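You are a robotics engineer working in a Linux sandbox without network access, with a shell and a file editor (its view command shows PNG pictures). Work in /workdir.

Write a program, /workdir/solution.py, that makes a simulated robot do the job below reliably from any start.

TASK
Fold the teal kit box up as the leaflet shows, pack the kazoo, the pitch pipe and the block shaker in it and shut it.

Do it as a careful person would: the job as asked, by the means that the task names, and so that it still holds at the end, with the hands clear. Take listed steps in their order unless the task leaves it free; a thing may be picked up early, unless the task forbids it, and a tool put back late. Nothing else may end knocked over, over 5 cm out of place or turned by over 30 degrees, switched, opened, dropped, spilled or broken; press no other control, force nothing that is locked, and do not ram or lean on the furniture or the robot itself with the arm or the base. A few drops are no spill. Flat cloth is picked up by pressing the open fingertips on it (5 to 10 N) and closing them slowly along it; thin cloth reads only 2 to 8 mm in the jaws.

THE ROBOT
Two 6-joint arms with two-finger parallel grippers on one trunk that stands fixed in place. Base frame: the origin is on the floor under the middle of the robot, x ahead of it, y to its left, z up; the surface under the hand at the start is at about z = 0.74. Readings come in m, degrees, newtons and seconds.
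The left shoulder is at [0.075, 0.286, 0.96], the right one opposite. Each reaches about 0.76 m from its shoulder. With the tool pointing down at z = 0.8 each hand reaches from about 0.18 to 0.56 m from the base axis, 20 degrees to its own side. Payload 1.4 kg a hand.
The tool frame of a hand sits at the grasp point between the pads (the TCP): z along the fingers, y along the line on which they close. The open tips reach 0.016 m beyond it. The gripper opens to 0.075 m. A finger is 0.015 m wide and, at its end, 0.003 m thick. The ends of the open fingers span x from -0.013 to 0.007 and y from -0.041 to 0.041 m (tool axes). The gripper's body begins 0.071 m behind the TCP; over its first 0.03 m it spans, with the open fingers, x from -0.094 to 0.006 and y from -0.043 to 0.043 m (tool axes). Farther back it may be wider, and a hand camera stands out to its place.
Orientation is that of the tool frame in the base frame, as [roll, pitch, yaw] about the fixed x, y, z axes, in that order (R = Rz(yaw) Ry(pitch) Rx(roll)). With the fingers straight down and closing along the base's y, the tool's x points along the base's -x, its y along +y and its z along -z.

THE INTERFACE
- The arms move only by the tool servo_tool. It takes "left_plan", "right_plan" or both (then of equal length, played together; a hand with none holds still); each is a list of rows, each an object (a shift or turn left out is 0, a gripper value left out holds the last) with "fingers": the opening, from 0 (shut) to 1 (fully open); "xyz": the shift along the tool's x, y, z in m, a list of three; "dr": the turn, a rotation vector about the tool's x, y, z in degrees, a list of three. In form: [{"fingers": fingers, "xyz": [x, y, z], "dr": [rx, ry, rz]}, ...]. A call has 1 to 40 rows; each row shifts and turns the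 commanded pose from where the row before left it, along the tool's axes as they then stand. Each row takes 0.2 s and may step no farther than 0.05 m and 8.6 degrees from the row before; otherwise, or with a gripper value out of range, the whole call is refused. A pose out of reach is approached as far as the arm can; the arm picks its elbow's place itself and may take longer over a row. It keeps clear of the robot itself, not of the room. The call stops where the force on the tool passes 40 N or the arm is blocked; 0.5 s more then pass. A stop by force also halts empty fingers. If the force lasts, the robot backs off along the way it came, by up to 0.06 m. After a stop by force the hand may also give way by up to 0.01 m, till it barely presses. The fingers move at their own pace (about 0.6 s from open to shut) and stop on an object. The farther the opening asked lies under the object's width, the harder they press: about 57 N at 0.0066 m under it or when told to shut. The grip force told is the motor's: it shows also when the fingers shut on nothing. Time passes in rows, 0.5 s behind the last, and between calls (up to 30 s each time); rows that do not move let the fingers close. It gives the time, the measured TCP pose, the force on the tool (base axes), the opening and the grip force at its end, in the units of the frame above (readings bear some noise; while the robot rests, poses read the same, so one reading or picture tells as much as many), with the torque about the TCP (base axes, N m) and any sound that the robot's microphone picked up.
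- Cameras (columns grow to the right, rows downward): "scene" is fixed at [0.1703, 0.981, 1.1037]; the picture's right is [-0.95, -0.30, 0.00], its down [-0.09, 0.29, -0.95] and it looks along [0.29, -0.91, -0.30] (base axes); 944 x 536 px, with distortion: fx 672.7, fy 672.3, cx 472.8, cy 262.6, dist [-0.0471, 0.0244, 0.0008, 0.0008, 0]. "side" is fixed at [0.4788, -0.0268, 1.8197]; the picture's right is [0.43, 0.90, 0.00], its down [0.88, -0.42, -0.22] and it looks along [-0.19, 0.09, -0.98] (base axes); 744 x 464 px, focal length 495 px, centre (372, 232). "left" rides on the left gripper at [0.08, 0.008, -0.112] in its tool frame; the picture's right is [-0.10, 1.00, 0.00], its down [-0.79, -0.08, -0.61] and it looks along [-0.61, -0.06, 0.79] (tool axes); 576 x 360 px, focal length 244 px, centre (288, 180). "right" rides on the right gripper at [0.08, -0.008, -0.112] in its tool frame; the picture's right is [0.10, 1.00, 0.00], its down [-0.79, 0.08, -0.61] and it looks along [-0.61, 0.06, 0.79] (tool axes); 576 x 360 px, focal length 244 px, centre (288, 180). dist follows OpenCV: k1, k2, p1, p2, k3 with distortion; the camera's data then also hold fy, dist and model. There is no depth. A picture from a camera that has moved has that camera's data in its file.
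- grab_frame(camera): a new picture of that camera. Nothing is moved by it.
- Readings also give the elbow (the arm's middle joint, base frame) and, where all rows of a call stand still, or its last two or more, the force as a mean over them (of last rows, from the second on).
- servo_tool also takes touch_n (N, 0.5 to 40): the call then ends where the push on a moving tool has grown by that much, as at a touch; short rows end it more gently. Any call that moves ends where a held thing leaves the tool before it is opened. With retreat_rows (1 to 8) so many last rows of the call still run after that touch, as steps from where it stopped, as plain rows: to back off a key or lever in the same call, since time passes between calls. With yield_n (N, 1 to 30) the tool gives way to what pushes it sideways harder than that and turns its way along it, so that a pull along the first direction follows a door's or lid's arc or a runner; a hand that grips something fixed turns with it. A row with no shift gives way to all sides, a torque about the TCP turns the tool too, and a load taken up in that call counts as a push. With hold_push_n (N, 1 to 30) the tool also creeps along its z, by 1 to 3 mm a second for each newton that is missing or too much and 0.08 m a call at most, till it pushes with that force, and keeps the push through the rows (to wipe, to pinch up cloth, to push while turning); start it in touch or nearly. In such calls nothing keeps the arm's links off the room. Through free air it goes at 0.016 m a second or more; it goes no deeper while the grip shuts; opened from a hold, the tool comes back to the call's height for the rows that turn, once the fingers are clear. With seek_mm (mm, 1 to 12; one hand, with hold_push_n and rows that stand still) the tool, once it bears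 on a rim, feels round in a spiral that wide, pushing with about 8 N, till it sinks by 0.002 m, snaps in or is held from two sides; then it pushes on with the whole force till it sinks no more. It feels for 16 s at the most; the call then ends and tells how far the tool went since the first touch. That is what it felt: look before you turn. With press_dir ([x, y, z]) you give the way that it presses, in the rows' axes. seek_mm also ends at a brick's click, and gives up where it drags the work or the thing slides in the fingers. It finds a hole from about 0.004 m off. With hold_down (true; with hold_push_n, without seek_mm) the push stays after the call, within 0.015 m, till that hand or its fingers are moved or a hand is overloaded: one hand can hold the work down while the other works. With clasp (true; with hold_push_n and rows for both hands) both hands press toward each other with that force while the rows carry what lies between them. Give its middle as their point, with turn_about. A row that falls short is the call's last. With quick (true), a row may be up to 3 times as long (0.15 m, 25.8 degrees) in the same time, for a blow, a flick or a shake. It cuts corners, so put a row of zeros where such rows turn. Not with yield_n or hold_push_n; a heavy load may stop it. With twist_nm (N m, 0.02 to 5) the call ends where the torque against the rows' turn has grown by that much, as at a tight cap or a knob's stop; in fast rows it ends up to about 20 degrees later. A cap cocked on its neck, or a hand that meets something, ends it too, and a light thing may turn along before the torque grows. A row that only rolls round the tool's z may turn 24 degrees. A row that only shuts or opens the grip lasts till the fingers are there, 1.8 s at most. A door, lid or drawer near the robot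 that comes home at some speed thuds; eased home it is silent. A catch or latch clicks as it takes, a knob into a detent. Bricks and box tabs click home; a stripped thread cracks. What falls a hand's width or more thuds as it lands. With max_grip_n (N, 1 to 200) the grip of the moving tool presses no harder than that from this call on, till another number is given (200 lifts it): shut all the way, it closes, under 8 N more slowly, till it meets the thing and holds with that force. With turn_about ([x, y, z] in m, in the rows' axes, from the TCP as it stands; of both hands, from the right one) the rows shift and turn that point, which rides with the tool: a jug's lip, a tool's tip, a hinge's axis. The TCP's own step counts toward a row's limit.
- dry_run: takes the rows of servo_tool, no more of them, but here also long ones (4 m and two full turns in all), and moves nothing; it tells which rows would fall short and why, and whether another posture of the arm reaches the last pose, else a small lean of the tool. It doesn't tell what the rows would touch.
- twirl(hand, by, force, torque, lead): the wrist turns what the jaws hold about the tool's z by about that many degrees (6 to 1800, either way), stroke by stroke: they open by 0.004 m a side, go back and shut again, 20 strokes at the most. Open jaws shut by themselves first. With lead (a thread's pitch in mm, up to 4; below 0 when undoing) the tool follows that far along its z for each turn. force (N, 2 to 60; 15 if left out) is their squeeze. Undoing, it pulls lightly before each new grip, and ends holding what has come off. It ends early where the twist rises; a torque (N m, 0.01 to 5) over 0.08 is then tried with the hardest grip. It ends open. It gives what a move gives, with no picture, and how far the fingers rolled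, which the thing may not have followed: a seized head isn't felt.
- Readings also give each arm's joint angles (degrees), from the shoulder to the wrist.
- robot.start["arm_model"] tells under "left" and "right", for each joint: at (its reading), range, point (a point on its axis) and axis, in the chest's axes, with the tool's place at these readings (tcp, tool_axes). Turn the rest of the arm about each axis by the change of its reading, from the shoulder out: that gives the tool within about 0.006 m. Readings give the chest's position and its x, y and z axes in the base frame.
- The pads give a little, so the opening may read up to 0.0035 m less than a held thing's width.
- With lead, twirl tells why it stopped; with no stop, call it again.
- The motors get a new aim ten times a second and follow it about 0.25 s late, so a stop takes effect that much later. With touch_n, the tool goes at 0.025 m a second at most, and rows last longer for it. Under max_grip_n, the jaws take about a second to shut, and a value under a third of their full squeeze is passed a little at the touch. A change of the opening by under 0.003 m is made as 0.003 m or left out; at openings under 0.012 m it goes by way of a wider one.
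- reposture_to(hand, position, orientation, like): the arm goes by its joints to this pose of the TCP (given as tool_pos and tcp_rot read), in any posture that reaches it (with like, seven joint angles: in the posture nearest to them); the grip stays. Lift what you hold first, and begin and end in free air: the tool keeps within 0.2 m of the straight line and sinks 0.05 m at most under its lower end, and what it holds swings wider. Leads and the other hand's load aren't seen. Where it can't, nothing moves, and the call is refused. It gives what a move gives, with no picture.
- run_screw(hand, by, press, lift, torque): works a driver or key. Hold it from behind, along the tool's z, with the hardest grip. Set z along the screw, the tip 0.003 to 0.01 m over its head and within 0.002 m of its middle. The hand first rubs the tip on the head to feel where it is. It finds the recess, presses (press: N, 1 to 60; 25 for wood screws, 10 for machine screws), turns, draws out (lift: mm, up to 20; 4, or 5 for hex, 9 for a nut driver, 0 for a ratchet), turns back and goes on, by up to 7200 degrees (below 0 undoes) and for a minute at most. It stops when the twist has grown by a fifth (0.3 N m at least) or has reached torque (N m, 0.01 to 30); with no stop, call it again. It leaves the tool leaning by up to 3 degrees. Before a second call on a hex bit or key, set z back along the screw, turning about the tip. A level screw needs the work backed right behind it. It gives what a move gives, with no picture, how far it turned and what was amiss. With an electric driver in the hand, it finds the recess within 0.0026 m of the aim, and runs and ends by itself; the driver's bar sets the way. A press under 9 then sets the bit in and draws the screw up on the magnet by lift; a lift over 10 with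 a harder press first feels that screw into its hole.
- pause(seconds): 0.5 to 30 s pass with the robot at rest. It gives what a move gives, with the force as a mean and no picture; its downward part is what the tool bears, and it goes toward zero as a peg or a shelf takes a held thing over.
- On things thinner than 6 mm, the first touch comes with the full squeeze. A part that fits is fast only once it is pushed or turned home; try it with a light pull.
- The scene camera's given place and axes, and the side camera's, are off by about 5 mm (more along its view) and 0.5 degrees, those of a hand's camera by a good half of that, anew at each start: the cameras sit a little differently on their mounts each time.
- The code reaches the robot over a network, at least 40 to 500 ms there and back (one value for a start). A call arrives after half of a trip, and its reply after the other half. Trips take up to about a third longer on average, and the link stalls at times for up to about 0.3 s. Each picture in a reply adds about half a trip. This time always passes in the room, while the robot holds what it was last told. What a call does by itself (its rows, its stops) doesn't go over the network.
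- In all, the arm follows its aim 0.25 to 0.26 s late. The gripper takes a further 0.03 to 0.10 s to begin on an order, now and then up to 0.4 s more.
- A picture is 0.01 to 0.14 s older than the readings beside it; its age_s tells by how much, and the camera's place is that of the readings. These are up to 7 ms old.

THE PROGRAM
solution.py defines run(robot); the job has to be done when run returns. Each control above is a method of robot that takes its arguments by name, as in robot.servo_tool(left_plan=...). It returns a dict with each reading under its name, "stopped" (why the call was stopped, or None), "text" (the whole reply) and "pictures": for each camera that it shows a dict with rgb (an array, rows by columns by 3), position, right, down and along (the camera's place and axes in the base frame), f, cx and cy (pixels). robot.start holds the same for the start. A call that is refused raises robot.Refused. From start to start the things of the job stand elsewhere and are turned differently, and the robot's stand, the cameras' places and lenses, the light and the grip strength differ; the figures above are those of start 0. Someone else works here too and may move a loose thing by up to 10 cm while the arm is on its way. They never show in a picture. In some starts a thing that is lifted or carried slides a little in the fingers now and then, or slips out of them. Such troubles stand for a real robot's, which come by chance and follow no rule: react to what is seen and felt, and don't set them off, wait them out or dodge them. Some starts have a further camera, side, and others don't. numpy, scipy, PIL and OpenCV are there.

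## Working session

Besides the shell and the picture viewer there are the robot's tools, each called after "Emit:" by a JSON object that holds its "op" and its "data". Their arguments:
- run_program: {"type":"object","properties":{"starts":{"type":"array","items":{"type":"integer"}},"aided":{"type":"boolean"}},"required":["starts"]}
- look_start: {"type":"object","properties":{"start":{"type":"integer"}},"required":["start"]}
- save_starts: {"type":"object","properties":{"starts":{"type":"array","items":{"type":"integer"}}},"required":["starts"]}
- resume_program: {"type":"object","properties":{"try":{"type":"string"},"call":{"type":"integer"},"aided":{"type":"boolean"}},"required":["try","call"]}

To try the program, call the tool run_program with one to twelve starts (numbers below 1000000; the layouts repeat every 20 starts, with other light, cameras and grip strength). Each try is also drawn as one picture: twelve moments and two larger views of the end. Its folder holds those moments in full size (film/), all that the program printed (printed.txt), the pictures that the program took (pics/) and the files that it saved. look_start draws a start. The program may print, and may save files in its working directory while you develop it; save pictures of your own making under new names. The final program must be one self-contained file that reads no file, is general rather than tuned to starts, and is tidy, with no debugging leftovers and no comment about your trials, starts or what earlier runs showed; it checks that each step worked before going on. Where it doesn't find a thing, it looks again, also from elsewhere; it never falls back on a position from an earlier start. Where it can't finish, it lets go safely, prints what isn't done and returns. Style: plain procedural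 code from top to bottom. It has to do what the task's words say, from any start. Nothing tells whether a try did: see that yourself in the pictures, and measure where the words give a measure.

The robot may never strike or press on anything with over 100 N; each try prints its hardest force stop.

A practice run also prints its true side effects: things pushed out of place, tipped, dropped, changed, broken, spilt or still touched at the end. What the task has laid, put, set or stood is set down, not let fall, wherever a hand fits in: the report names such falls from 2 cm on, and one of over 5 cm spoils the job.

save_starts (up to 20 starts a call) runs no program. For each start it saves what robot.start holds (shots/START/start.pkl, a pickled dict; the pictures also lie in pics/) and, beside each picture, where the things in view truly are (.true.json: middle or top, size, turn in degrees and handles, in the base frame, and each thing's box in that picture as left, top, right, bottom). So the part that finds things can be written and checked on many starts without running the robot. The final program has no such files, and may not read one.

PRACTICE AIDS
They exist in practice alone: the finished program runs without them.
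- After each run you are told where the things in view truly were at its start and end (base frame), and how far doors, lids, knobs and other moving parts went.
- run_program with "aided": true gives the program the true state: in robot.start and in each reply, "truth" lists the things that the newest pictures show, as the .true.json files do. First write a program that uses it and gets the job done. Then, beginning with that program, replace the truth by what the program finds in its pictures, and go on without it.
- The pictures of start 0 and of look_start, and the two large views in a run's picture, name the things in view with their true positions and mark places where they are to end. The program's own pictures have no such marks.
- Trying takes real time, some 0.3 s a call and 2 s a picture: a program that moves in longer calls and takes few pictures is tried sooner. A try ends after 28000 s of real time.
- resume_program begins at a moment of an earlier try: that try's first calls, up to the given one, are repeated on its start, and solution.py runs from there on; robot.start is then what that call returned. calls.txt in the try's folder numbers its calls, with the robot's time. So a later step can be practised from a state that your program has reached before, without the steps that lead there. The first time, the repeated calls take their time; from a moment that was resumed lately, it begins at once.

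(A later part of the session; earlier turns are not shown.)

```bash
cd /workdir && cat src/b_vis.py src/d_fold.py
```

```text
# ---------------------------------------------------------------- the box's shape

def both_halves(half):
    return half + [(-x, y) for x, y in half[::-1]]


def mirrored(outline):
    return [(-x, y) for x, y in outline[::-1]]


CARD = 3.0
SIDE = [(81.5, -83.2), (126.6, -83.2), (126.6, 83.2), (81.5, 83.2)]
FRONT_EAR = [(84.5, -83.2), (84.5, -140.8), (114.5, -140.8), (125.6, -121), (125.6, -83.2)]
BACK_EAR = [(84.5, 83.2), (125.6, 83.2), (125.6, 114), (114.5, 134), (84.5, 134)]
WING = [(77, 136.5), (86, 139.5), (96, 147.5), (105, 160), (113.5, 178), (113.5, 274), (77, 288)]
# Each panel of the flat blank, in mm: the panel that it hangs on, a point and the axis of its crease, its outline.
PANELS = {
    'floor': (None, (0, 0), (0, 0), both_halves([(81.5, -86.5), (81.5, 86.5)])),
    'near side': ('floor', (-81.5, 0), (0, 1), mirrored(SIDE)),
    'far side': ('floor', (81.5, 0), (0, -1), SIDE),
    'near front ear': ('near side', (0, -83.2), (-1, 0), mirrored(FRONT_EAR)),
    'far front ear': ('far side', (0, -83.2), (-1, 0), FRONT_EAR),
    'near back ear': ('near side', (0, 83.2), (1, 0), mirrored(BACK_EAR)),
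    'far back ear': ('far side', (0, 83.2), (1, 0), BACK_EAR),
    'front wall': ('floor', (0, -86.5), (-1, 0), both_halves([(83, -131.7), (83, -86.5)])),
    'wall top': ('front wall', (0, -131.7), (-1, 0), both_halves([(79, -138.4), (79, -131.7)])),
    'inner wall': ('wall top', (0, -138.4), (-1, 0), both_halves(
        [(27.5, -180.8), (29.5, -183.4), (60.5, -183.4), (62.5, -180.8), (76.5, -180.8), (79, -138.4)])),
    'back wall': ('floor', (0, 86.5), (1, 0), both_halves([(81.5, 86.5), (81.5, 131.6)])),
    'lid': ('back wall', (0, 131.6), (1, 0), both_halves([(77, 131.6), (77, 295.2)])),
    'near wing': ('lid', (-77, 0), (0, 1), mirrored(WING)),
    'far wing': ('lid', (77, 0), (0, -1), WING),
    'lid flap': ('lid', (0, 295.2), (1, 0), both_halves([(72.5, 295.2), (60, 331.2)])),
}


def panel_frames(angles):
    """For each panel the rotation and shift that take it from the flat blank to its folded place."""
    frames = {}
    for name, (parent, point, axis, _) in PANELS.items():
        R0, t0 = frames.get(parent, (np.eye(3), np.array([0, 0, CARD / 2])))
        R, p = turn(np.array([*axis, 0]) * angles.get(name, 0)), np.array([*point, 0])
        frames[name] = R0 @ R, R0 @ (p - R @ p) + t0
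    return frames


def on_panel(name, xyz, angles=None):
    """Where a point of the flat blank (z from the card's middle) stands in the box's frame."""
    R, t = panel_frames(S['angles'] if angles is None else angles)[name]
    return np.asarray(xyz, float) @ R.T + t


def rim_samples(spacing=4.0):
    """Points along every panel's outline, with the outline's direction and the panel's number."""
    points, ways, owners = [], [], []
    for number, panel in enumerate(PANELS.values()):
        outline = np.array(panel[3], float)
        for a, b in zip(outline, np.roll(outline, -1, 0)):
            n = int(np.linalg.norm(b - a) / spacing)
            for i in range(n):
                points.append([*(a + (b - a) * (i + 0.5) / n), 0])
                ways.append([*unit(b - a), 0])
                owners.append(number)
    return np.array(points), np.array(ways), np.array(owners)


RIM, RIM_WAY, RIM_OWNER = rim_samples()


# ---------------------------------------------------------------- pictures

def camera_axes(picture):
    return Rotation.from_matrix(np.array([picture['right'], picture['down'], picture['along']]).T).as_matrix()


def project(picture, p, R, points):
    """Pixels of points for a camera at p with the axes R."""
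    q = (points - p) @ R
    xy = q[..., :2] / np.maximum(q[..., 2:], 1e-6)
    if 'dist' in picture:
        k1, k2 = picture['dist'][:2]
        r2 = np.minimum((xy ** 2).sum(-1, keepdims=True), 1.5)
        xy = xy * (1 + k1 * r2 + k2 * r2 ** 2)
    return xy * [picture['f'], picture.get('fy', picture['f'])] + [picture['cx'] - 0.5, picture['cy'] - 0.5]


def sample(image, pixels):
    return map_coordinates(image, [pixels[..., 1], pixels[..., 0]], order=1, mode='nearest')


def tealness(rgb):
    """How far each pixel leans to teal: in grey levels, and as a share of its brightness."""
    r, g, b = cv2.GaussianBlur(rgb.astype(np.float32), (0, 0), 0.7).transpose(2, 0, 1)
    return (g + b) / 2 - r, 2 * (np.minimum(g, b) - r) / (g + b + 30)


def grab(hand):
    """A picture of a hand's camera, with the joint readings and the camera's nominal place on the hand."""
    picture = dict(S['robot'].grab_frame(camera=hand)['pictures'][hand])
    p, R = read_pose(hand)
    picture.update(hand=hand, q=read_joints(hand), gap=S['reply'][hand + '_finger_gap'] / MM,
                   mount=(R.T @ (picture['position'] - p), R.T @ camera_axes(picture)))
    return picture


def camera_on_hand(picture, est):
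    cal = est[CAL[picture['hand']]]
    return picture['mount'][0] + cal[6:9] * MM, turn(cal[9:12]) @ picture['mount'][1]


def camera_pose(picture, est=None):
    """True place (m) and axes of a hand's camera in the base frame."""
    est = S['est'] if est is None else est
    hand, q = picture['hand'], picture['q']
    p, R = forward(hand, q + offsets(hand, q, est))[:2]
    shift, axes = camera_on_hand(picture, est)
    return p + R @ shift, R @ axes


def camera_in_box(picture, est=None):
    p, R = camera_pose(picture, est)
    origin, axes = box_frame(est)
    return (p - origin) @ axes / MM, axes.T @ R


def slopes(function):
    """Jacobian of a function of the estimate."""
    value = function(S['est'])
    return np.array([(function(S['est'] + 0.01 * e) - value) / 0.01 for e in np.eye(len(S['est']))]).T


def find_tip(rgb, near, half=20, zoom=4):
    """Pixel of a fingertip's apex: the top of the grey finger against the coloured card."""
    u, v = np.round(near).astype(int) - half
    patch = cv2.resize(rgb[v:v + 2 * half, u:u + 2 * half].astype(np.float32), None, fx=zoom, fy=zoom,
                       interpolation=cv2.INTER_CUBIC)
    colour = patch[..., 1:].mean(2) - patch[..., 0]
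    card = np.median(colour[:6 * zoom])
    count, labels, stats, _ = cv2.connectedComponentsWithStats((colour < card / 2).astype(np.uint8))
    if card < 25 or count < 2:
        return None
    finger = 1 + np.argmax(stats[1:, 4] * (stats[1:, 1] + stats[1:, 3] == len(patch)))
    top = stats[finger, 1]
    columns = np.nonzero(labels[top:top + 2 * zoom] == finger)[1]
    if top < 3 or np.ptp(columns) > 8 * zoom:
        return None
    return np.array([u + (columns.mean() + 0.5) / zoom, v + top / zoom]) - 0.5


def learn_mount(picture):
    """Correct the camera's place on the hand by where the open fingertips show."""
    half = (picture['gap'] / 2 + 1.5) * MM
    apexes = np.array([[0.0065, -half, 0.015], [0.0065, half, 0.015]])

    def expected(est):
        return project(picture, *camera_on_hand(picture, est), apexes).ravel()

    seen = [find_tip(picture['rgb'], pixel) for pixel in expected(S['est']).reshape(2, 2)]
    if any(pixel is None for pixel in seen):
        return False
    J, surprise = slopes(expected), np.ravel(seen) - expected(S['est'])
    spread = J @ S['cov'] @ J.T + 0.4 ** 2 * np.eye(4)
    if surprise @ np.linalg.solve(spread, surprise) > 25:
        return False
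    gain = S['cov'] @ J.T @ np.linalg.inv(spread)
    S['est'] = S['est'] + gain @ surprise
    S['cov'] = S['cov'] - gain @ J @ S['cov']
    return True


def outline_matches(picture, maps, p, R, angles, reach):
    """Points of the box's silhouette, their normals in the picture, and how far along these the teal ends."""
    level, share = maps
    height, width = level.shape
    points, ways = np.zeros_like(RIM), np.zeros_like(RIM)
    covered = np.zeros((height, width), np.uint8)
    for number, (name, (A, t)) in enumerate(panel_frames(angles).items()):
        face = np.sign((p - t) @ A[:, 2]) * CARD / 2 * A[:, 2] + t
        mine = RIM_OWNER == number
        points[mine], ways[mine] = RIM[mine] @ A.T + face, RIM_WAY[mine] @ A.T * np.sign((p - t) @ A[:, 2])
        corners = np.array(PANELS[name][3]) @ A[:, :2].T + face
        cv2.fillPoly(covered, [np.clip(project(picture, p, R, corners) * 8, -1e5, 1e5).astype(np.int32)], 1, shift=3)
    pixels = project(picture, p, R, points)
    along = project(picture, p, R, points + 0.1 * ways) - pixels
    normals = np.c_[-along[:, 1], along[:, 0]] / (np.linalg.norm(along, axis=1, keepdims=True) + 1e-12)
    keep = (pixels > 3).all(1) & (pixels < [width - 4, height - 4]).all(1) & ((points - p) @ R[:, 2] > 20)
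    for distance in (2.5, 5):
        keep &= sample(covered.astype(np.float32), pixels + distance * normals) < 0.1
    points, pixels, normals, owners = points[keep], pixels[keep], normals[keep], RIM_OWNER[keep]
    steps = np.arange(-reach - 3, reach + 3.01, 0.5)
    lines = pixels[:, None] + steps[None, :, None] * normals[:, None]
    levels, shares, reds = sample(level, lines), sample(share, lines), sample(picture['rgb'][..., 0].astype(np.float32), lines)
    drop = levels[:, 4:-8] - levels[:, 8:-4]
    score = drop * ((shares[:, :-12] > 0.25) & (shares[:, 12:] < 0.12) & (reds[:, 12:] > 70))
    score *= np.exp(-0.5 * (steps[6:-6] / reach) ** 2)
    rows, best = np.arange(len(score)), np.clip(score.argmax(1), 1, score.shape[1] - 2)
    a, b, c = drop[rows, best - 1], drop[rows, best], drop[rows, best + 1]
    shifts = steps[6:-6][best] + 0.5 * np.clip(0.5 * (a - c) / np.minimum(a - 2 * b + c, -1e-3), -1, 1)
    found = score[rows, best] > 8
    return points[found], normals[found], shifts[found], owners[found]


def fit_box(picture, free=None):
    """Fit the box's silhouette in a hand's picture, and correct the estimate and the free crease angles."""
    free = free or {}
    p0, R0 = camera_in_box(picture)

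    def view(est):
        p, R = camera_in_box(picture, est)
        return np.r_[p, turn_of(R @ R0.T)]

    H = slopes(view)
    view_cov = H @ S['cov'] @ H.T + np.diag(np.square([1.2, 1.2, 0.8, 0.2, 0.2, 0.2]))
    prior = np.diag(np.r_[np.zeros(6), 1 / np.square(list(free.values()))])
    prior[:6, :6] = np.linalg.inv(view_cov)
    maps, x = tealness(picture['rgb']), np.zeros(6 + len(free))
    for reach in (40, 30, 20, 12, 8, 5, 4, 3, 3):
        p, R = p0 + x[:3], turn(x[3:6]) @ R0
        angles = {**S['angles'], **{name: S['angles'].get(name, 0) + d for name, d in zip(free, x[6:])}}
        points, normals, shifts, owners = outline_matches(picture, maps, p, R, angles, reach)
        if len(points) < 20:
            return 0
        motions = [-np.tile(e, (len(points), 1)) for e in np.eye(3)]
        motions += [-np.radians(np.cross(e, points - p)) for e in np.eye(3)]
        frames = panel_frames(angles)
        for name in free:
            A, t = frames[name]
            moves = np.array([hangs_on(other, name) for other in PANELS])[owners]
            motions.append(np.radians(np.cross(A[:, :2] @ PANELS[name][2], points - A[:, :2] @ PANELS[name][1] - t)) * moves[:, None])
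        pixels = project(picture, p, R, points)
        J = np.array([((project(picture, p, R, points + 0.01 * m) - pixels) * normals).sum(1) / 0.01 for m in motions]).T
        scale, change = max(0.6, reach / 4), np.zeros(len(x))
        for k in range(5):
            weights = (1 / (1 + ((shifts - J @ change) / scale) ** 2) ** 2 if k else np.full(len(J), 0.25)) / (2 * scale) ** 2
            information = J.T @ (J * weights[:, None]) + prior
            change = np.linalg.solve(information, J.T @ (weights * shifts) - prior @ x)
        x += change
    good = int((abs(shifts - J @ change) < 1).sum())
    S['fit'] = (p0 + x[:3], turn(x[3:6]) @ R0, good, len(J), x)
    if good < 50 or good < 0.5 * len(J):
        return 0
    gain = S['cov'] @ H.T @ prior[:6, :6]
    S['est'] = S['est'] + gain @ x[:6]
    S['cov'] = S['cov'] - gain @ (view_cov - np.linalg.inv(information)[:6, :6]) @ gain.T
    S['angles'].update({name: S['angles'].get(name, 0) + d for name, d in zip(free, x[6:])})
    return good


def hangs_on(panel, crease):
    return panel is not None and (panel == crease or hangs_on(PANELS[panel][0], crease))


def box_may_have_moved(mm, degrees):
    S['cov'][BOX, BOX] += np.diag(np.square([mm, mm, degrees]))


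# ---------------------------------------------------------------- folding

UP = np.array([0, 0, 1.0])
STANDS = 76          # degrees at which a well creased flap stays; the card springs back from anything more
# Flaps that one hand raises from the table: the crease that it works at, and the middle of the flap's free edge.
FLAPS = {'near side': ('near side', (-126.6, 0)), 'far side': ('far side', (126.6, 0)),
         'inner wall': ('wall top', (-10, -180.8)), 'wall top': ('front wall', (-10, -138.4)), 'lid flap': ('lid flap', (0, 331.2)),
         'near wing': ('near wing', (-113.5, 226)), 'far wing': ('far wing', (113.5, 226))}


def angle(*names):
    return sum(S['angles'].get(name, 0) for name in names)


def gap_of(hand):
    return S['reply'][hand + '_finger_gap'] / MM


def pinch(hand, name, R, top, inside):
    """Pin a panel with one fingertip and bend its flap up with the other; tell the angle that it went to.

    The outer pad takes the flap's edge and the hand rolls about the inner fingertip. Each such stroke leaves the
    flap steeper; once its edge slides up the pad, closing the fingers lays it over to the angle top.
    """
    crease, middle = FLAPS[name]
    axis = np.array([*PANELS[crease][2], 0.0])
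    inward = np.cross(axis, UP)
    depth = (np.array([*PANELS[crease][1], 0]) - [*middle, 0]) @ inward
    hinge = np.array([*middle, 2.0]) + depth * inward
    edge = on_panel(name, (*middle, 0))
    outside, high = max(0, (hinge - edge) @ inward), edge[2]
    inside = min(inside, 67 - outside)
    wide = min(75, inside + outside + 9 + high / 5)
    cos, sin = np.cos(np.radians(ROLL)), np.sin(np.radians(ROLL))

    def pose(roll, gap, order, push=P['N'], z=0, side=0):
        Q = turn(axis * roll)
        return at(hinge + inside * inward + z * UP - Q @ inward * gap / 2, Q @ R, order, side * inward - push * UP)

    def pinned():
        R_now = box_frame()[1].T @ tip_pose(hand)[1]
        return (tip_in_box(hand) - hinge) @ inward + abs(R_now[:, 1] @ inward) * gap_of(hand) / 2

    def gap_at(degrees):
        if degrees < 90 + ROLL:
            return (pinned() - 2.5) * cos + depth * np.cos(np.radians(degrees - ROLL))
        slope = np.radians(176 - degrees)
        return ((pinned() - 2.5) * np.sin(slope) - CARD / 2 * np.cos(slope)) / np.sin(slope + np.radians(ROLL))

    def note(tag):
        y = box_frame()[1].T @ tip_pose(hand)[1][:, 1]; y *= np.sign(y @ inward); r = -np.degrees(np.arcsin(y[2])); F = np.array(S['reply'][hand + '_force']) @ box_frame()[1]
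        t = tip_in_box(hand) + y * gap_of(hand) / 2
        D['notes'].append(f"{tag} r{r:.0f} i{(t - hinge) @ inward:.0f} z{t[2]:.0f} g{gap_of(hand):.1f}/{S['reply'][hand + '_grasp_force']:.0f} F{F @ inward:.0f},{F[2]:.0f} A{sum(true_angles().get(c, 0) for c in {crease, name}):.0f} b{(true_box()[:2] - b0) @ inward[:2]:.0f}")

    D['notes'] = [f'a{inside:.0f}']; b0 = true_box()[:2]
    move(step=15, grip=200, **{hand: [pose(-2, wide, wide, 0, high + 20), pose(-2, wide, wide, 0, 6)]})
    settle(hand)
    move(step=3, **{hand: [pose(-2, wide, wide, 0, -1.5), pose(-2, wide, wide, 4, -1), pose(-2, wide, wide, 15)]}); note('land')
    steep = inside * cos + 0.5 * depth
    move(step=2.5, grip=15 if high < 6 else 8, rest=4, **{hand: [pose(-2, max(steep, inside + outside), steep, 16)]}); note('closed')
    rolls = np.r_[np.arange(-1.2, 4, 0.8), np.arange(4, ROLL + 0.1, 1.5)] if high < 12 else np.arange(1, ROLL + 0.1, 3)
    gaps = inside * np.cos(np.radians(rolls)) + np.sqrt(np.maximum(0, depth ** 2 - (high + inside * np.sin(np.radians(rolls))) ** 2))
    path = [pose(roll, max(steep, g), steep, side=P['side']) for roll, g in zip(rolls, gaps)]
    move(grip=P['G'], **{hand: path[:len(path) // 2]}); note('half')
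    move(rest=3, **{hand: path[len(path) // 2:]}); note('rolled')
    reached = ROLL + np.degrees(np.arcsin(min(0.7, (high + inside * sin) / depth)))
    if gap_of(hand) < steep + 2 and high > 10:
        upright = gap_at(min(top, 115))
        move(step=1, rest=4, **{hand: [pose(ROLL, upright, upright, side=P['side'])]}); note(f'upright {upright:.1f}')
        if gap_of(hand) < upright + 3:
            reached = top
            if top > 115:
                move(step=2, **{hand: [pose(ROLL, gap_at(top), None, side=P['side'])]}); note(f'pre {gap_at(top):.1f}')
                send({hand: [{'fingers': gap_at(top) / 75}] + [{}] * 6}, 13); note('over')
    S['reply'] = S['robot'].pause(seconds=14 if reached == top else 8); note('held')
    move(step=8, grip=200, **{hand: [pose(ROLL, g, g, 12) for g in np.linspace(gap_of(hand), wide, 6)[1:]]
                              + [pose(ROLL, wide, wide, 0), pose(ROLL, wide, wide, 0, 15), pose(0, wide, wide, 0, 70)]})
    log('    ', ' | '.join(D['notes']))
    return reached


ROLL = 34
P = {'N': 20, 'G': 7, 'side': 2}


def hold_down(hand, xy, R, newtons=12):
    travel(hand, at((*xy, 75), R, 0))
    move(step=20, **{hand: [at((*xy, 12), R, 0)]})
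    move(step=4, **{hand: [at((*xy, 2), R, 0), at((*xy, 2), R, 0, (0, 0, -newtons))]})


def close_on(hand, newtons):
    """Shut the fingers with this force, and tell the opening (mm) at which they stop."""
    for _ in range(3):
        before = S['reply'][hand + '_finger_gap']
        send({hand: [{'fingers': 0}]}, newtons)
        if abs(S['reply'][hand + '_finger_gap'] - before) < 0.0005:
            break
    return S['reply'][hand + '_finger_gap'] / MM


def lift(hand, height=75):
    """Take the push off and go straight up till the fingertips are this high."""
    p, R = S['hand'][hand]['goal']
    move(step=15, **{hand: [(p, R, None, np.zeros(3)), (np.r_[p[:2], TABLE_Z + height * MM], R, None, np.zeros(3))]})


def within_reach(hand, waypoints, R):
    """The orientation R, leant towards the arm's base as little as lets it reach all the waypoints' places."""
    places = [waypoint[0] for waypoint in waypoints]
    out = unit([*(np.mean(places, 0) - S['arm'][hand]['point'][0])[:2], 0])
    for lean in range(0, 70, 4):
        spare = turn(np.cross(out, UP) * (lean - 5)) @ R
        if all(joints_for(hand, p, spare, S['hand'][hand]['q'])[1] < 0.0005 for p in places):
            return turn(np.cross(out, UP) * lean) @ R
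    raise Failed(f'the {hand} hand cannot reach {places[0].round(3).tolist()}')


def fold_ear(hand, name, yaw, past=145):
    """Sweep an ear round with the shut fingers, well past its place, and keep it there till it sets."""
    across, along = np.sign(np.mean(PANELS[name][3], 0))
    radius = np.ptp(np.array(PANELS[name][3])[:, 1]) - 19

    def spot(degrees, clear=0, above=0):
        point = (across * (81.5 + 18), PANELS[name][1][1] + along * radius, -8 - clear)
        return at(on_panel(name, point, {**S['angles'], name: degrees}) + above * UP, aim(yaw), 0)

    start = angle(name)
    R = within_reach(hand, [spot(start, 22, 50), spot(90), spot(140)], spot(0)[1])
    log('   lean', np.degrees(np.arccos(-R[2, 2])))

    def pose(*where):
        return spot(*where)[0], R, 0, np.zeros(3)

    travel(hand, pose(start, 22, 50))
    move(step=10, **{hand: [pose(start, 22)]})
    move(step=6, **{hand: [pose(degrees) for degrees in np.linspace(start, past, 15)]})
    S['reply'] = S['robot'].pause(seconds=12)
    say(f'   ear {name}', [hand])
    move(step=10, **{hand: [pose(degrees) for degrees in (140, 125, 110, 95, 80)[past < 150:]] + [pose(72, 5)]})
    lift(hand)
    S['angles'][name] = 78


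def note2(hand, tag):
    y = box_frame()[1].T @ tip_pose(hand)[1][:, 1]; g = S['reply'][hand + '_finger_gap'] * 500
    say(f'{tag} O {(tip_in_box(hand) - y * g)[1:]} I {(tip_in_box(hand) + y * g)[1:]} g{2 * g:.0f} lean {np.degrees(np.arcsin(y[2])):.0f}', [])


def pull_front_wall(hand):
    """Take the inner wall by its faces, pull the front wall upright by it, and keep it so till the crease sets."""
    def pose(wall, bent, gap=0, depth=30, push=(0, 0)):
        folded = {'front wall': wall, 'wall top': 0.85 * bent, 'inner wall': 0.15 * bent}
        return at(on_panel('inner wall', (-15, -180.8 + depth, 0), folded), aim(0, (90 - wall - bent, 0)), gap, (0, *push))

    bent = angle('wall top', 'inner wall')
    travel(hand, pose(0, bent, 45, -25))
    move(step=10, **{hand: [pose(0, bent, 45)]})
    settle(hand)
    close_on(hand, 30); note2(hand, 'gripped')
    move(step=5, **{hand: [pose(90 * s, bent * (1 - s), push=(5 * s, 3 - 2 * s)) for s in np.linspace(0.125, 1, 8)]})
    S['reply'] = S['robot'].pause(seconds=8); note2(hand, 'pulled')
    move(step=8, **{hand: [pose(70, 20), pose(52, 38), pose(52, 38, 45), pose(52, 38, 45), pose(52, 38, 45, -20)]})
    note2(hand, 'let go')


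def roll_inner_wall(hand):
    """Push the inner wall over with one finger, bring the other up behind the front wall, and squeeze."""
    def pose(y, z, lean, gap, push=(0, 0), order=None):
        R = aim(0, (lean, 0))
        return at(np.array([-15, y, z]) - R[:, 1] * gap / 2, R, gap if order is None else order, (0, *push))

    move(step=12, **{hand: [pose(-145, 112, 15, 45), pose(-140, 66, 15, 45)]})
    move(step=5, angle=3, **{hand: [pose(-115, 68, 15, 50, (1, 0)), pose(-90, 74, 15, 50, (2, 0)), pose(-68, 70, 12, 50, (2, -1)), pose(-57, 57, 6, 50, (2, -3)), pose(-53, 42, 0, 50, (1, -5))]})
    for k, p in enumerate([(-53, 28, 0, 46, (0, -6)), (-64, 22, 0, 23, (0, -6)), (-64, 20, 0, 34, (0, -6)), (-68, 18, 0, 19, (0, -5)), (-68, 17, 0, 29, (0, -4)), (-69, 18, -3, 19, (0, -1))]):
        move(step=4, angle=3, grip=200, rest=1, **{hand: [pose(*p)]}); note2(hand, str(p))
    dump('half')
    for k, p in enumerate([(-72, 19, -3, 17, (0, 0), 8), (-74, 20, 0, 15, (0, 0), 8), (-75, 21, 5, 13, (0, 0), 6), (-76, 21, 10, 12, (0, 0), 6), (-77, 21, 5, 11, (0, 0), 6), (-78, 20, 0, 10, (0, 0), 5), (-78, 19, -4, 10, (0, -3), 5)]):
        move(step=4, angle=2, grip=30, rest=2, **{hand: [pose(*p)]}); note2(hand, str(p))
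    close_on(hand, 55); note2(hand, 'squeeze'); shot(hand, 'sq')
    S['reply'] = S['robot'].pause(seconds=5)
    move(rest=2, **{hand: [pose(-78, 18, 0, 10, order=60)]}); say('open', [hand])
    lift(hand, 100); shot(hand, 'up'); say('up', [hand])


def slide_box(place, spots):
    """Press a fingertip of each hand on its spot of the card, and slide the box to place (x, y, yaw)."""
    first = S['est'][BOX].copy()

    def tip(hand, share):
        origin, axes = box_frame(np.r_[np.zeros(24), first + share * (place - first)])
        return origin + axes @ [*spots[hand], 1] * MM

    leans = {hand: within_reach(hand, [[tip(hand, share) + UP * z] for share in (0, 1) for z in (0, 0.07)], R)
             for hand, R in (('left', aim(0, (-12, 0))), ('right', aim(20, (25, 0))))}
    for hand in HANDS:
        travel(hand, (tip(hand, 0) + 0.075 * UP, leans[hand], 0, np.zeros(3)))
    move(step=20, **{hand: [(tip(hand, 0) + 0.012 * UP, leans[hand], 0, np.zeros(3))] for hand in HANDS})
    move(step=3, **{hand: [(tip(hand, 0), leans[hand], 0, -push * UP) for push in (0, 5)] for hand in HANDS})
    landed = {hand: (tip_pose(hand)[0] - tip(hand, 0)) * [1, 1, 0] for hand in HANDS}
    pull = {hand: 2.5 * unit(tip(hand, 1) - tip(hand, 0)) for hand in HANDS}
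    say('landed')
    move(step=5, rest=1, **{hand: [(tip(hand, share) + landed[hand], leans[hand], 0, pull[hand] - 5 * UP)
                                   for share in np.linspace(0, 1, 5)] for hand in HANDS})
    ahead = {hand: np.zeros(3) for hand in HANDS}
    for _ in range(4):
        short = {hand: (tip(hand, 1) + landed[hand] - tip_pose(hand)[0]) * [1, 1, 0] for hand in HANDS}
        say(f'short {[(v / MM)[:2] for v in short.values()]}')
        if max(np.linalg.norm(v) for v in short.values()) < 5 * MM:
            break
        ahead = {hand: ahead[hand] + short[hand] for hand in HANDS}
        move(step=4, rest=1, **{hand: [(tip(hand, 1) + landed[hand] + ahead[hand], leans[hand], 0, pull[hand] - 5 * UP)] for hand in HANDS})
    ends = {hand: np.r_[tip_pose(hand)[0][:2], tip(hand, 1)[2]] for hand in HANDS}
    move(step=12, **{hand: [(ends[hand] + z * UP, leans[hand], 0, -push * UP) for z, push in ((0, 5), (0, 0), (0.075, 0))] for hand in HANDS})
    (a, b), (c, d) = [(ends[hand] - landed[hand])[:2] / MM for hand in HANDS], [np.array(spots[hand]) for hand in HANDS]
    yaw = np.degrees(np.angle(complex(*(a - b)) / complex(*(c - d))))
    S['est'][BOX] = *((a + b) / 2 - turn([0, 0, yaw])[:2, :2] @ (c + d) / 2), yaw
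    box_may_have_moved(6, 2)
```

```bash
cd /workdir && cat src/z_dev.py exp.py build.sh last.sh ll.sh; echo ------; cat exp046.py
```

```text
# ---------------------------------------------------------------- DEV ONLY
import pickle, os, re, builtins
from PIL import Image, ImageDraw
np.set_printoptions(precision=1, suppress=True, linewidth=200)
TN = {'left side': 'near side', 'right side': 'far side', 'left front ear': 'near front ear', 'right front ear': 'far front ear',
      'left back ear': 'near back ear', 'right back ear': 'far back ear', 'left lid wing': 'near wing', 'right lid wing': 'far wing'}
SHORT = {'near side': 'nS', 'far side': 'fS', 'near front ear': 'nFE', 'far front ear': 'fFE', 'near back ear': 'nBE', 'far back ear': 'fBE',
         'front wall': 'FW', 'wall top': 'WT', 'inner wall': 'IW', 'back wall': 'BW', 'lid': 'L', 'near wing': 'nW', 'far wing': 'fW', 'lid flap': 'LF'}
D = {'n': 0, 'truth': {}, 'calls': 0}
def log(*a):
    with open('log.txt', 'a') as f: builtins.print(*a, file=f)
class Spy:
    def __init__(s, robot): s.r = robot; s.start = robot.start; s.Refused = robot.Refused; s.see(robot.start)
    def see(s, r):
        D['fresh'] = set()
        for t in r.get('truth') or []:
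            n = t['name'].replace('teal kit box ', ''); D['truth'][TN.get(n, n)] = t; D['fresh'].add(TN.get(n, n))
    def __getattr__(s, k):
        def f(**kw):
            r = getattr(s.r, k)(**kw); D['calls'] += 1; s.see(r)
            for l in r['text'].splitlines():
                if any(w in l for w in ('sound', 'click', 'heard', 'thud')): log('   SOUND', l)
            return r
        return f
def true_angles(): return {n: t['now'] for n, t in D['truth'].items() if 'now' in t}
def true_box():
    b = D['truth']['teal kit box']; return np.array([b['centre'][0] * 1000, b['centre'][1] * 1000, b['yaw']])
def say(tag='', hands=HANDS):
    a = ' '.join(f"{SHORT[n]}{'' if n in D['fresh'] else '?'}={v:.1f}" for n, v in true_angles().items() if abs(v) > 0.25) if D['truth'] else ''
    b = D['truth'].get('teal kit box')
    log(f"[{D['calls']}] {tag} |", a, '| box', *([true_box(), 'z%.0f t%s' % (b['centre'][2] * 1000 - 741, b['tilt'])] if b else []),
        *[f"| {h[0]} {tip_in_box(h)} g{S['reply'][h + '_finger_gap'] * 1000:.1f}/{S['reply'][h + '_grasp_force']:.0f} F{np.array(S['reply'][h + '_force']) @ box_frame()[1]}" for h in hands])
def overlay(c, p, R, ang, s=1.5):
    im = cv2.resize(c['rgb'], None, fx=s, fy=s, interpolation=cv2.INTER_CUBIC)
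    for n, (A, t) in panel_frames(ang).items():
        o = np.array(PANELS[n][3]) @ A[:, :2].T + t + np.sign((p - t) @ A[:, 2]) * CARD / 2 * A[:, 2]
        cv2.polylines(im, [np.clip(((project(c, p, R, o) + .5) * s - .5) * 8, -1e5, 1e5).astype(np.int32)], True, (255, 0, 0), 1, cv2.LINE_AA, 3)
    return im
def shot(cam, tag=''):
    c = S['robot'].grab_frame(camera=cam)['pictures'][cam]; im = c['rgb']
    if cam not in HANDS:
        o, B = box_frame(); ctr = o + B @ [0, D.get('focus', 0), 0.05]; uv = project(c, c['position'], camera_axes(c), ctr); w = 0.27 * c['f'] / np.linalg.norm(ctr - c['position'])
        im = np.array(Image.fromarray(im).resize((640, 400), Image.BICUBIC) if w > 400 else Image.fromarray(im).crop((int(uv[0] - w), int(uv[1] - w * .625), int(uv[0] + w), int(uv[1] + w * .625))).resize((640, 400), Image.BICUBIC))
    keep(im, tag)
def keep(im, tag):
    os.makedirs('v', exist_ok=True); D['n'] += 1; Image.fromarray(im).save(f"v/{D['n']:03d}_{tag.replace(' ', '_')}.png")
def start_no(): return int(re.search(r'start(\d+)', os.getcwd()).group(1))
def dump(name):
    S['calls'] = D['calls']; S['dtruth'] = D['truth']
    pickle.dump({k: v for k, v in S.items() if k != 'robot'}, open(f'st_{name}.pkl', 'wb')); log(f"== state {name} after call {D['calls']}")
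def restore(robot, path):
    S.update(pickle.load(open(path, 'rb'))); D['calls'] = S.get('calls', 99); D['truth'] = S.get('dtruth', {}); S['robot'] = Spy(robot); S.setdefault('landing', {}); [S['hand'][h].setdefault('push', np.zeros(3)) for h in HANDS]
def dev_begin(robot):
    begin(Spy(robot)); S['est'][BOX] = true_box()
    f = f'/workdir/my/cal_{start_no()}.pkl'
    if os.path.exists(f):
        S['est'], S['cov'] = pickle.load(open(f, 'rb'))
        for h in HANDS: take_up(h)
        park('right'); park('left')
        return
    park('right'); 
    for h, views in (('left', [((-20, 60, 190), aim(0), 75), ((-20, 20, 90), aim(0, (0, 10)), 75), ((0, 120, 120), aim(-70), 75), ((0, 60, 100), aim(60), 75), ((30, 150, 130), aim(-20, (10, 15)), 75)]),
                     ('right', [((-10, -60, 190), aim(40), 75), ((0, -60, 90), aim(60, (10, 0)), 75), ((-20, -20, 110), aim(100, (20, 0)), 75), ((-20, -90, 110), aim(10, (10, 10)), 75)])):
        for v in views:
            travel(h, reachable(h, *v)); c = grab(h); m = learn_mount(c); g = fit_box(c); log(h, m, g, S['fit'][3], S['fit'][4], S['est'][CAL[h]], S['est'][BOX])
        park(h)
    pickle.dump((S['est'], S['cov']), open(f, 'wb'))
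def park(h):
    sg = 1 if h == 'left' else -1; p, R = S['hand'][h]['goal']
    travel(h, *([(np.r_[p[:2], 0.83], R, None, np.zeros(3))] if p[2] < 0.82 else []), (np.array([0.3, sg * 0.38, 0.94]), aim(sg * 15), 0, np.zeros(3)))
def reachable(h, xyz, R, f=None):
    p, R, f, F = at(xyz, R, f); out = unit(np.r_[(p - S['arm'][h]['point'][0])[:2], 0])
    for t in range(0, 70, 3):
        Q = turn(np.cross(out, [0, 0, 1]) * t) @ R
        if joints_for(h, p, turn(np.cross(out, [0, 0, 1]) * -4) @ Q, S['hand'][h]['q'])[1] < 0.0005: return p, Q, f, F
    raise Failed('no reach')
def run(robot):
    import traceback
    try: exp(robot)
    except Exception as e:
        log('ERR', repr(e), [f'{f.name}:{f.line[:70]}' for f in traceback.extract_tb(e.__traceback__)[1:-1]][:4])
        try: say('end'); shot('scene', 'err')
        except Exception: pass
def finger(xyz, R, gap, toward, cmd=None, push=(0, 0, 0)):
    y = R[:, 1] * np.sign(R[:, 1] @ toward)
    return at(np.array(xyz, float) - y * gap / 2, R, gap if cmd is None else cmd, push)
def stiff(h):
    q = read_joints(h); qc = inverse(h, *S['hand'][h]['command'], q)[0]
    p, R, pts, ax = forward(h, q); F = np.array(S['reply'][h + '_force']); T = np.array(S['reply'][h + '_ft_torque'])
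    tau = np.cross(ax, p - pts) @ F + ax @ T
    log('   dq', (qc - q).round(2).tolist(), 'tau', tau.round(2).tolist(), 'K', -tau / np.radians(qc - q))
def exp(robot):
    restore(robot, '/workdir/runs/039_start13/st_farwing.pkl'); D['focus'] = 0.0; S['angles'].update(true_angles())
    Q = aim(0, (40, 0)); Q2 = aim(0, (55, 0)); say('begin')
    travel('left', at((0, 270, 80), aim(0), 75))
    c = grab('left'); box_may_have_moved(3, 1); log(fit_box(c), S['fit'][2:], S['est'][BOX])
    for k in range(4):
        r = pinch('left', 'lid flap', aim(0), 112, 26 if k == 0 else 30); say(f'flap {r}', []); S['angles'].update(true_angles())
        c = grab('left'); box_may_have_moved(3, 1); fit_box(c)
        if angle('lid flap') > 52: break
    slide_box(np.array([382, 20, 0.]), {'left': (0, 180), 'right': (0, -20)}); say(f"slid {S['est'][BOX]}"); park('right')
    travel('left', at((-50, 226, 80), aim(-90), 75))
    c = grab('left'); box_may_have_moved(3, 1); log(fit_box(c), S['fit'][2:], S['est'][BOX])
    for k in range(3):
        r = pinch('left', 'near wing', aim(-90), 158, 34); say(f'wing {r}', []); S['angles'].update(true_angles())
        c = grab('left'); box_may_have_moved(3, 1); fit_box(c)
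        if angle('near wing') > 86: break
    dump('wing')
    travel('right', at((0, -85, 90), Q, 0)); move(step=8, right=[at((0, -81, 54), Q, 0)]); settle('right')
    move(step=3, right=[at((0, -81, 47), Q, 0), at((0, -81, 47), Q, 0, (0, 0, -14))]); say('hold')
    fold_ear('left', 'near back ear', 50, 152); say('ear'); fold_ear('left', 'far back ear', 65, 165); say('ear'); S['angles'].update(true_angles())
    lf0 = S['angles']['lid flap']
    def flap(t, gap=0, depth=9):
        a = {'back wall': 0, 'lid': t, 'lid flap': 85 - t / 2}
        return at(on_panel('lid flap', (0, 295.2 + depth, 0), a), turn([t + a['lid flap'] - 90, 0, 0]) @ aim(0, (0, -15)), gap)
    travel('left', at((0, 250, 110), aim(0), 60), flap(0, 60, 70))
    lift('right', 70); Q1 = aim(0, (30, 0)); move(step=12, right=[at((0, -25, 70), Q1, 0), at((0, -20, 10), Q1, 0)])
    move(step=3, right=[at((0, -20, 3), Q1, 0), at((0, -20, 3), Q1, 0, (0, 0, -14))]); say('hold'); dump('hold')
    move(step=10, left=[flap(0, 60)]); settle('left'); close_on('left', 25); say('gripped', ['left'])
    move(step=6, angle=3, left=[flap(t) for t in (5, 10, 20, 30, 40, 50, 60)]); say('60', ['left'])
    S['reply'] = S['robot'].pause(seconds=10)
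    move(step=8, left=[flap(t) for t in (50, 40, 30)] + [flap(30, 45)] * 3 + [flap(30, 45, 60)]); say('released', ['left'])
    R = aim(0, (-40, 0))
    travel('left', at((0, 330, 130), aim(0, (-15, 0)), 0), at((0, 360, 80), R, 0))
    move(step=12, left=[at((0, 345, 8), R, 0), at((0, 290, 7), R, 0)])
    def end(t, m): return at(on_panel('lid', (0, 295.2, -3), {'back wall': .45 * t, 'lid': .55 * t}) + m * np.array([0, -.34, -.94]), R, 0)
    move(step=6, left=[end(*p) for p in [(12, 30), (18, 30), (30, 30), (45, 30), (60, 30), (72, 30)]]); say('72', ['left'])
    def on(b, l, d, lean=-35, f=(0, 0)): return at(on_panel('lid', (0, 131.6 + d, -3.5), {'back wall': b, 'lid': l}), aim(0, (lean, 0)), 0, (0, *f))
    move(step=6, left=[on(*p) for p in [(35, 42, 90, -45), (38, 42, 35, -48), (50, 40, 35, -45), (65, 38, 35, -40), (80, 36, 35, -35), (93, 35, 35, -30, (-1.5, 0))]]); say('up', ['left'])
    S['reply'] = S['robot'].pause(seconds=10)
    move(step=8, left=[on(75, 30, 40, -40), on(55, 25, 45, -50), on(35, 15, 55, -60)]); say('let go', ['left']); shot('scene', 'letgo')
    lift('right', 70); move(step=10, right=[at((0, -85, 70), Q, 0)]); move(step=8, right=[at((0, -81, 54), Q, 0)]); settle('right')
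    move(step=3, right=[at((0, -81, 47), Q, 0), at((0, -81, 47), Q, 0, (0, 0, -12))]); say('hold'); dump('wall')
    move(step=6, left=[on(*p) for p in [(55, 25, 55, -50), (75, 30, 55, -40), (91, 35, 55, -35), (91, 50, 55, -30), (91, 62, 55, -26)]]); say('60')
    def astride(l, gap=64, lean=None, f=(0, 0)):
        front = on_panel('lid', (0, 131.6 + 55 + (l - 60) / 5, 0), {'back wall': 90, 'lid': l})
        if lean is None: lean = -np.degrees(np.arcsin((front[2] - 39) / (gap + 1.5)))
        R = aim(0, (lean, 0))
        return at(front + R[:, 1] * (gap / 2 + 1.5), R, gap, (0, *f))
    move(step=2.5, left=[astride(60, g, -26) for g in np.linspace(4, 64, 16)]); say('open')
    move(angle=2, step=3, left=[astride(60)]); say('astride'); shot('scene', 'astride'); dump('astride')
    def tuck(l, lf, clear=0, f=0): return at(on_panel('lid flap', (0, 295.2 + 21, -2 - clear), {'back wall': 90, 'lid': l, 'lid flap': lf}), Q2, 0, (0, f, 0))
    move(step=8, right=[at((0, -81, 48), Q, 0), at((0, -95, 58), Q, 0), at((0, -135, 90), Q2, 0)]); say('right off')
    move(step=2, left=[astride(68)]); say('68'); shot('right', 'ready')
    lf = true_angles()['lid flap']
    move(step=8, right=[tuck(68, lf, 20)]); settle('right')
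    for l, a, f in ((68, lf, 0), (69, 80, 1), (70, 92, 1.5), (72, 105, 2)):
        move(step=2, right=[tuck(l, a, 0, f)], left=[astride(l, f=(-f / 2, 0))]); say(f'tuck {l} {a}')
    shot('scene', 'tucked')
    for l in (76, 80):
        move(step=2, right=[tuck(l, 105, 0, 2)], left=[astride(l, f=(-1, -1))]); say(f'down {l}')
    move(step=4, right=[tuck(80, 105, 35)], left=[astride(81, f=(0, -2))]); say('right back')
    move(step=1.5, left=[astride(91, f=(0, -3))]); say('left down'); shot('scene', 'down')
    move(step=10, right=[at((0, -110, 95), Q, 0), at((0, -60, 90), Q, 0)])
    move(step=2, right=[at((0, -60, 47), Q, 0, (0, 0, -2))], rest=1); say('press')
    lift('left', 130); say('left off')
    S['reply'] = S['robot'].pause(seconds=12); say('waited')
    move(step=3, right=[at((0, -60, 120), Q, 0)], rest=1); say('up', ['right'])
    for k in range(3): S['reply'] = S['robot'].pause(seconds=20); say('end', [])
    shot('scene', 'end')
#!/bin/sh
# usage: build.sh < experiment ; dev build
cd /workdir; cat src/[a-y]_*.py src/z_dev.py - > solution.py; python3 -c "import solution"
#!/bin/sh
# last.sh [cols] [w]: print log of newest run, montage of its v/ pictures
rm -f /workdir/my/m.png; d=$(ls -dt /workdir/runs/* | head -1); echo $d; cat $d/log.txt; ls $d/v/*.png >/dev/null 2>&1 && python3 /workdir/mont.py ${1:-3} ${2:-512} $d/v/*.png
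#!/bin/sh
./last.sh $1 $2 | sed 's/[nf]S[?]*=[0-9.]* //g;s/FW[?]*=[0-9.]* //;s/.FE[?]*=[0-9.]* //g;s/WT[?]*=[0-9.]* IW[?]*=[0-9.]* //'
------
def exp(robot):
    restore(robot, '/workdir/runs/043_start13/st_hold.pkl'); D['focus'] = 0.0; S['angles'].update(true_angles())
    Q = aim(0, (40, 0)); Q2 = aim(0, (55, 0))
    def flap(t, gap=0, depth=9, lf=None):
        a = {'back wall': 0, 'lid': t, 'lid flap': 95 - t * 1.05 if lf is None else lf}
        return at(on_panel('lid flap', (0, 295.2 + depth, 0), a), turn([t + a['lid flap'] - 90, 0, 0]) @ aim(0, (0, -15)), gap)
    move(step=10, left=[flap(0, 45)]); settle('left'); close_on('left', 25); say('gripped', ['left'])
    move(step=6, angle=3, left=[flap(t) for t in (5, 10, 20, 30, 40, 50)]); say('50', ['left'])
    S['reply'] = S['robot'].pause(seconds=12)
    move(step=8, left=[flap(t, lf=l) for t, l in ((40, 50), (30, 55), (22, 60))] + [flap(22, 45, lf=60)] * 3 + [flap(22, 45, 60, 60)]); say('released', ['left'])
    R = aim(0, (-40, 0))
    travel('left', at((0, 330, 130), aim(0, (-15, 0)), 0), at((0, 360, 80), R, 0))
    move(step=12, left=[at((0, 345, 8), R, 0), at((0, 290, 7), R, 0)])
    def end(t, m): return at(on_panel('lid', (0, 295.2, -3), {'back wall': .45 * t, 'lid': .55 * t}) + m * np.array([0, -.34, -.94]), R, 0)
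    move(step=6, left=[end(*p) for p in [(12, 30), (18, 30), (30, 30), (45, 30), (60, 30), (72, 30)]]); say('72', ['left'])
    def on(b, l, d, lean=-35, f=(0, 0)): return at(on_panel('lid', (0, 131.6 + d, -3.5), {'back wall': b, 'lid': l}), aim(0, (lean, 0)), 0, (0, *f))
    move(step=6, left=[on(*p) for p in [(35, 42, 90, -45), (38, 42, 35, -48), (50, 40, 35, -45), (65, 38, 35, -40), (80, 36, 35, -35), (93, 35, 35, -30, (-1.5, 0))]]); say('up', ['left'])
    S['reply'] = S['robot'].pause(seconds=10)
    move(step=8, left=[on(75, 30, 40, -40), on(55, 25, 45, -50), on(35, 15, 55, -60)]); say('let go', ['left']); shot('scene', 'letgo')
    lift('right', 70); move(step=10, right=[at((0, -85, 70), Q, 0)]); move(step=8, right=[at((0, -81, 54), Q, 0)]); settle('right')
    move(step=3, right=[at((0, -81, 47), Q, 0), at((0, -81, 47), Q, 0, (0, 0, -12))]); say('hold'); dump('wall')
    move(step=6, left=[on(*p) for p in [(55, 25, 55, -50), (75, 30, 55, -40), (91, 35, 55, -35), (91, 50, 55, -30), (91, 62, 55, -26)]]); say('60')
    def astride(l, gap=64, lean=None, f=(0, 0)):
        front = on_panel('lid', (0, 131.6 + 55 + (l - 60) / 5, 0), {'back wall': 90, 'lid': l})
        if lean is None: lean = -np.degrees(np.arcsin((front[2] - 39) / (gap + 1.5)))
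        R = aim(0, (lean, 0))
        return at(front + R[:, 1] * (gap / 2 + 1.5), R, gap, (0, *f))
    move(step=2.5, left=[astride(60, g, -26) for g in np.linspace(4, 64, 16)]); say('open')
    move(angle=2, step=3, left=[astride(60)]); say('astride'); shot('scene', 'astride'); dump('astride')
    def tuck(l, lf, clear=0, f=0): return at(on_panel('lid flap', (0, 295.2 + 21, -2 - clear), {'back wall': 90, 'lid': l, 'lid flap': lf}), Q2, 0, (0, f, 0))
    move(step=8, right=[at((0, -81, 48), Q, 0), at((0, -95, 58), Q, 0), at((0, -135, 90), Q2, 0)]); say('right off')
    move(step=2, left=[astride(68)]); say('68'); shot('right', 'ready')
    lf = true_angles()['lid flap']
    move(step=8, right=[tuck(68, lf, 20)]); settle('right')
    for l, a, f in ((68, lf, 0), (69, 80, 1), (70, 92, 1.5), (72, 105, 2)):
        move(step=2, right=[tuck(l, a, 0, f)], left=[astride(l, f=(-f / 2, 0))]); say(f'tuck {l} {a}')
    shot('scene', 'tucked')
    for l in (76, 80):
        move(step=2, right=[tuck(l, 105, 0, 2)], left=[astride(l, f=(-1, -1))]); say(f'down {l}')
    move(step=4, right=[tuck(80, 105, 35)], left=[astride(81, f=(0, -2))]); say('right back')
    move(step=1.5, left=[astride(91, f=(0, -3))]); say('left down'); shot('scene', 'down')
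    move(step=10, right=[at((0, -110, 95), Q, 0), at((0, -60, 90), Q, 0)])
    move(step=2, right=[at((0, -60, 47), Q, 0, (0, 0, -2))], rest=1); say('press')
    lift('left', 130); say('left off')
    S['reply'] = S['robot'].pause(seconds=12); say('waited')
    move(step=3, right=[at((0, -60, 120), Q, 0)], rest=1); say('up', ['right'])
    for k in range(3): S['reply'] = S['robot'].pause(seconds=20); say('end', [])
    shot('scene', 'end')
```

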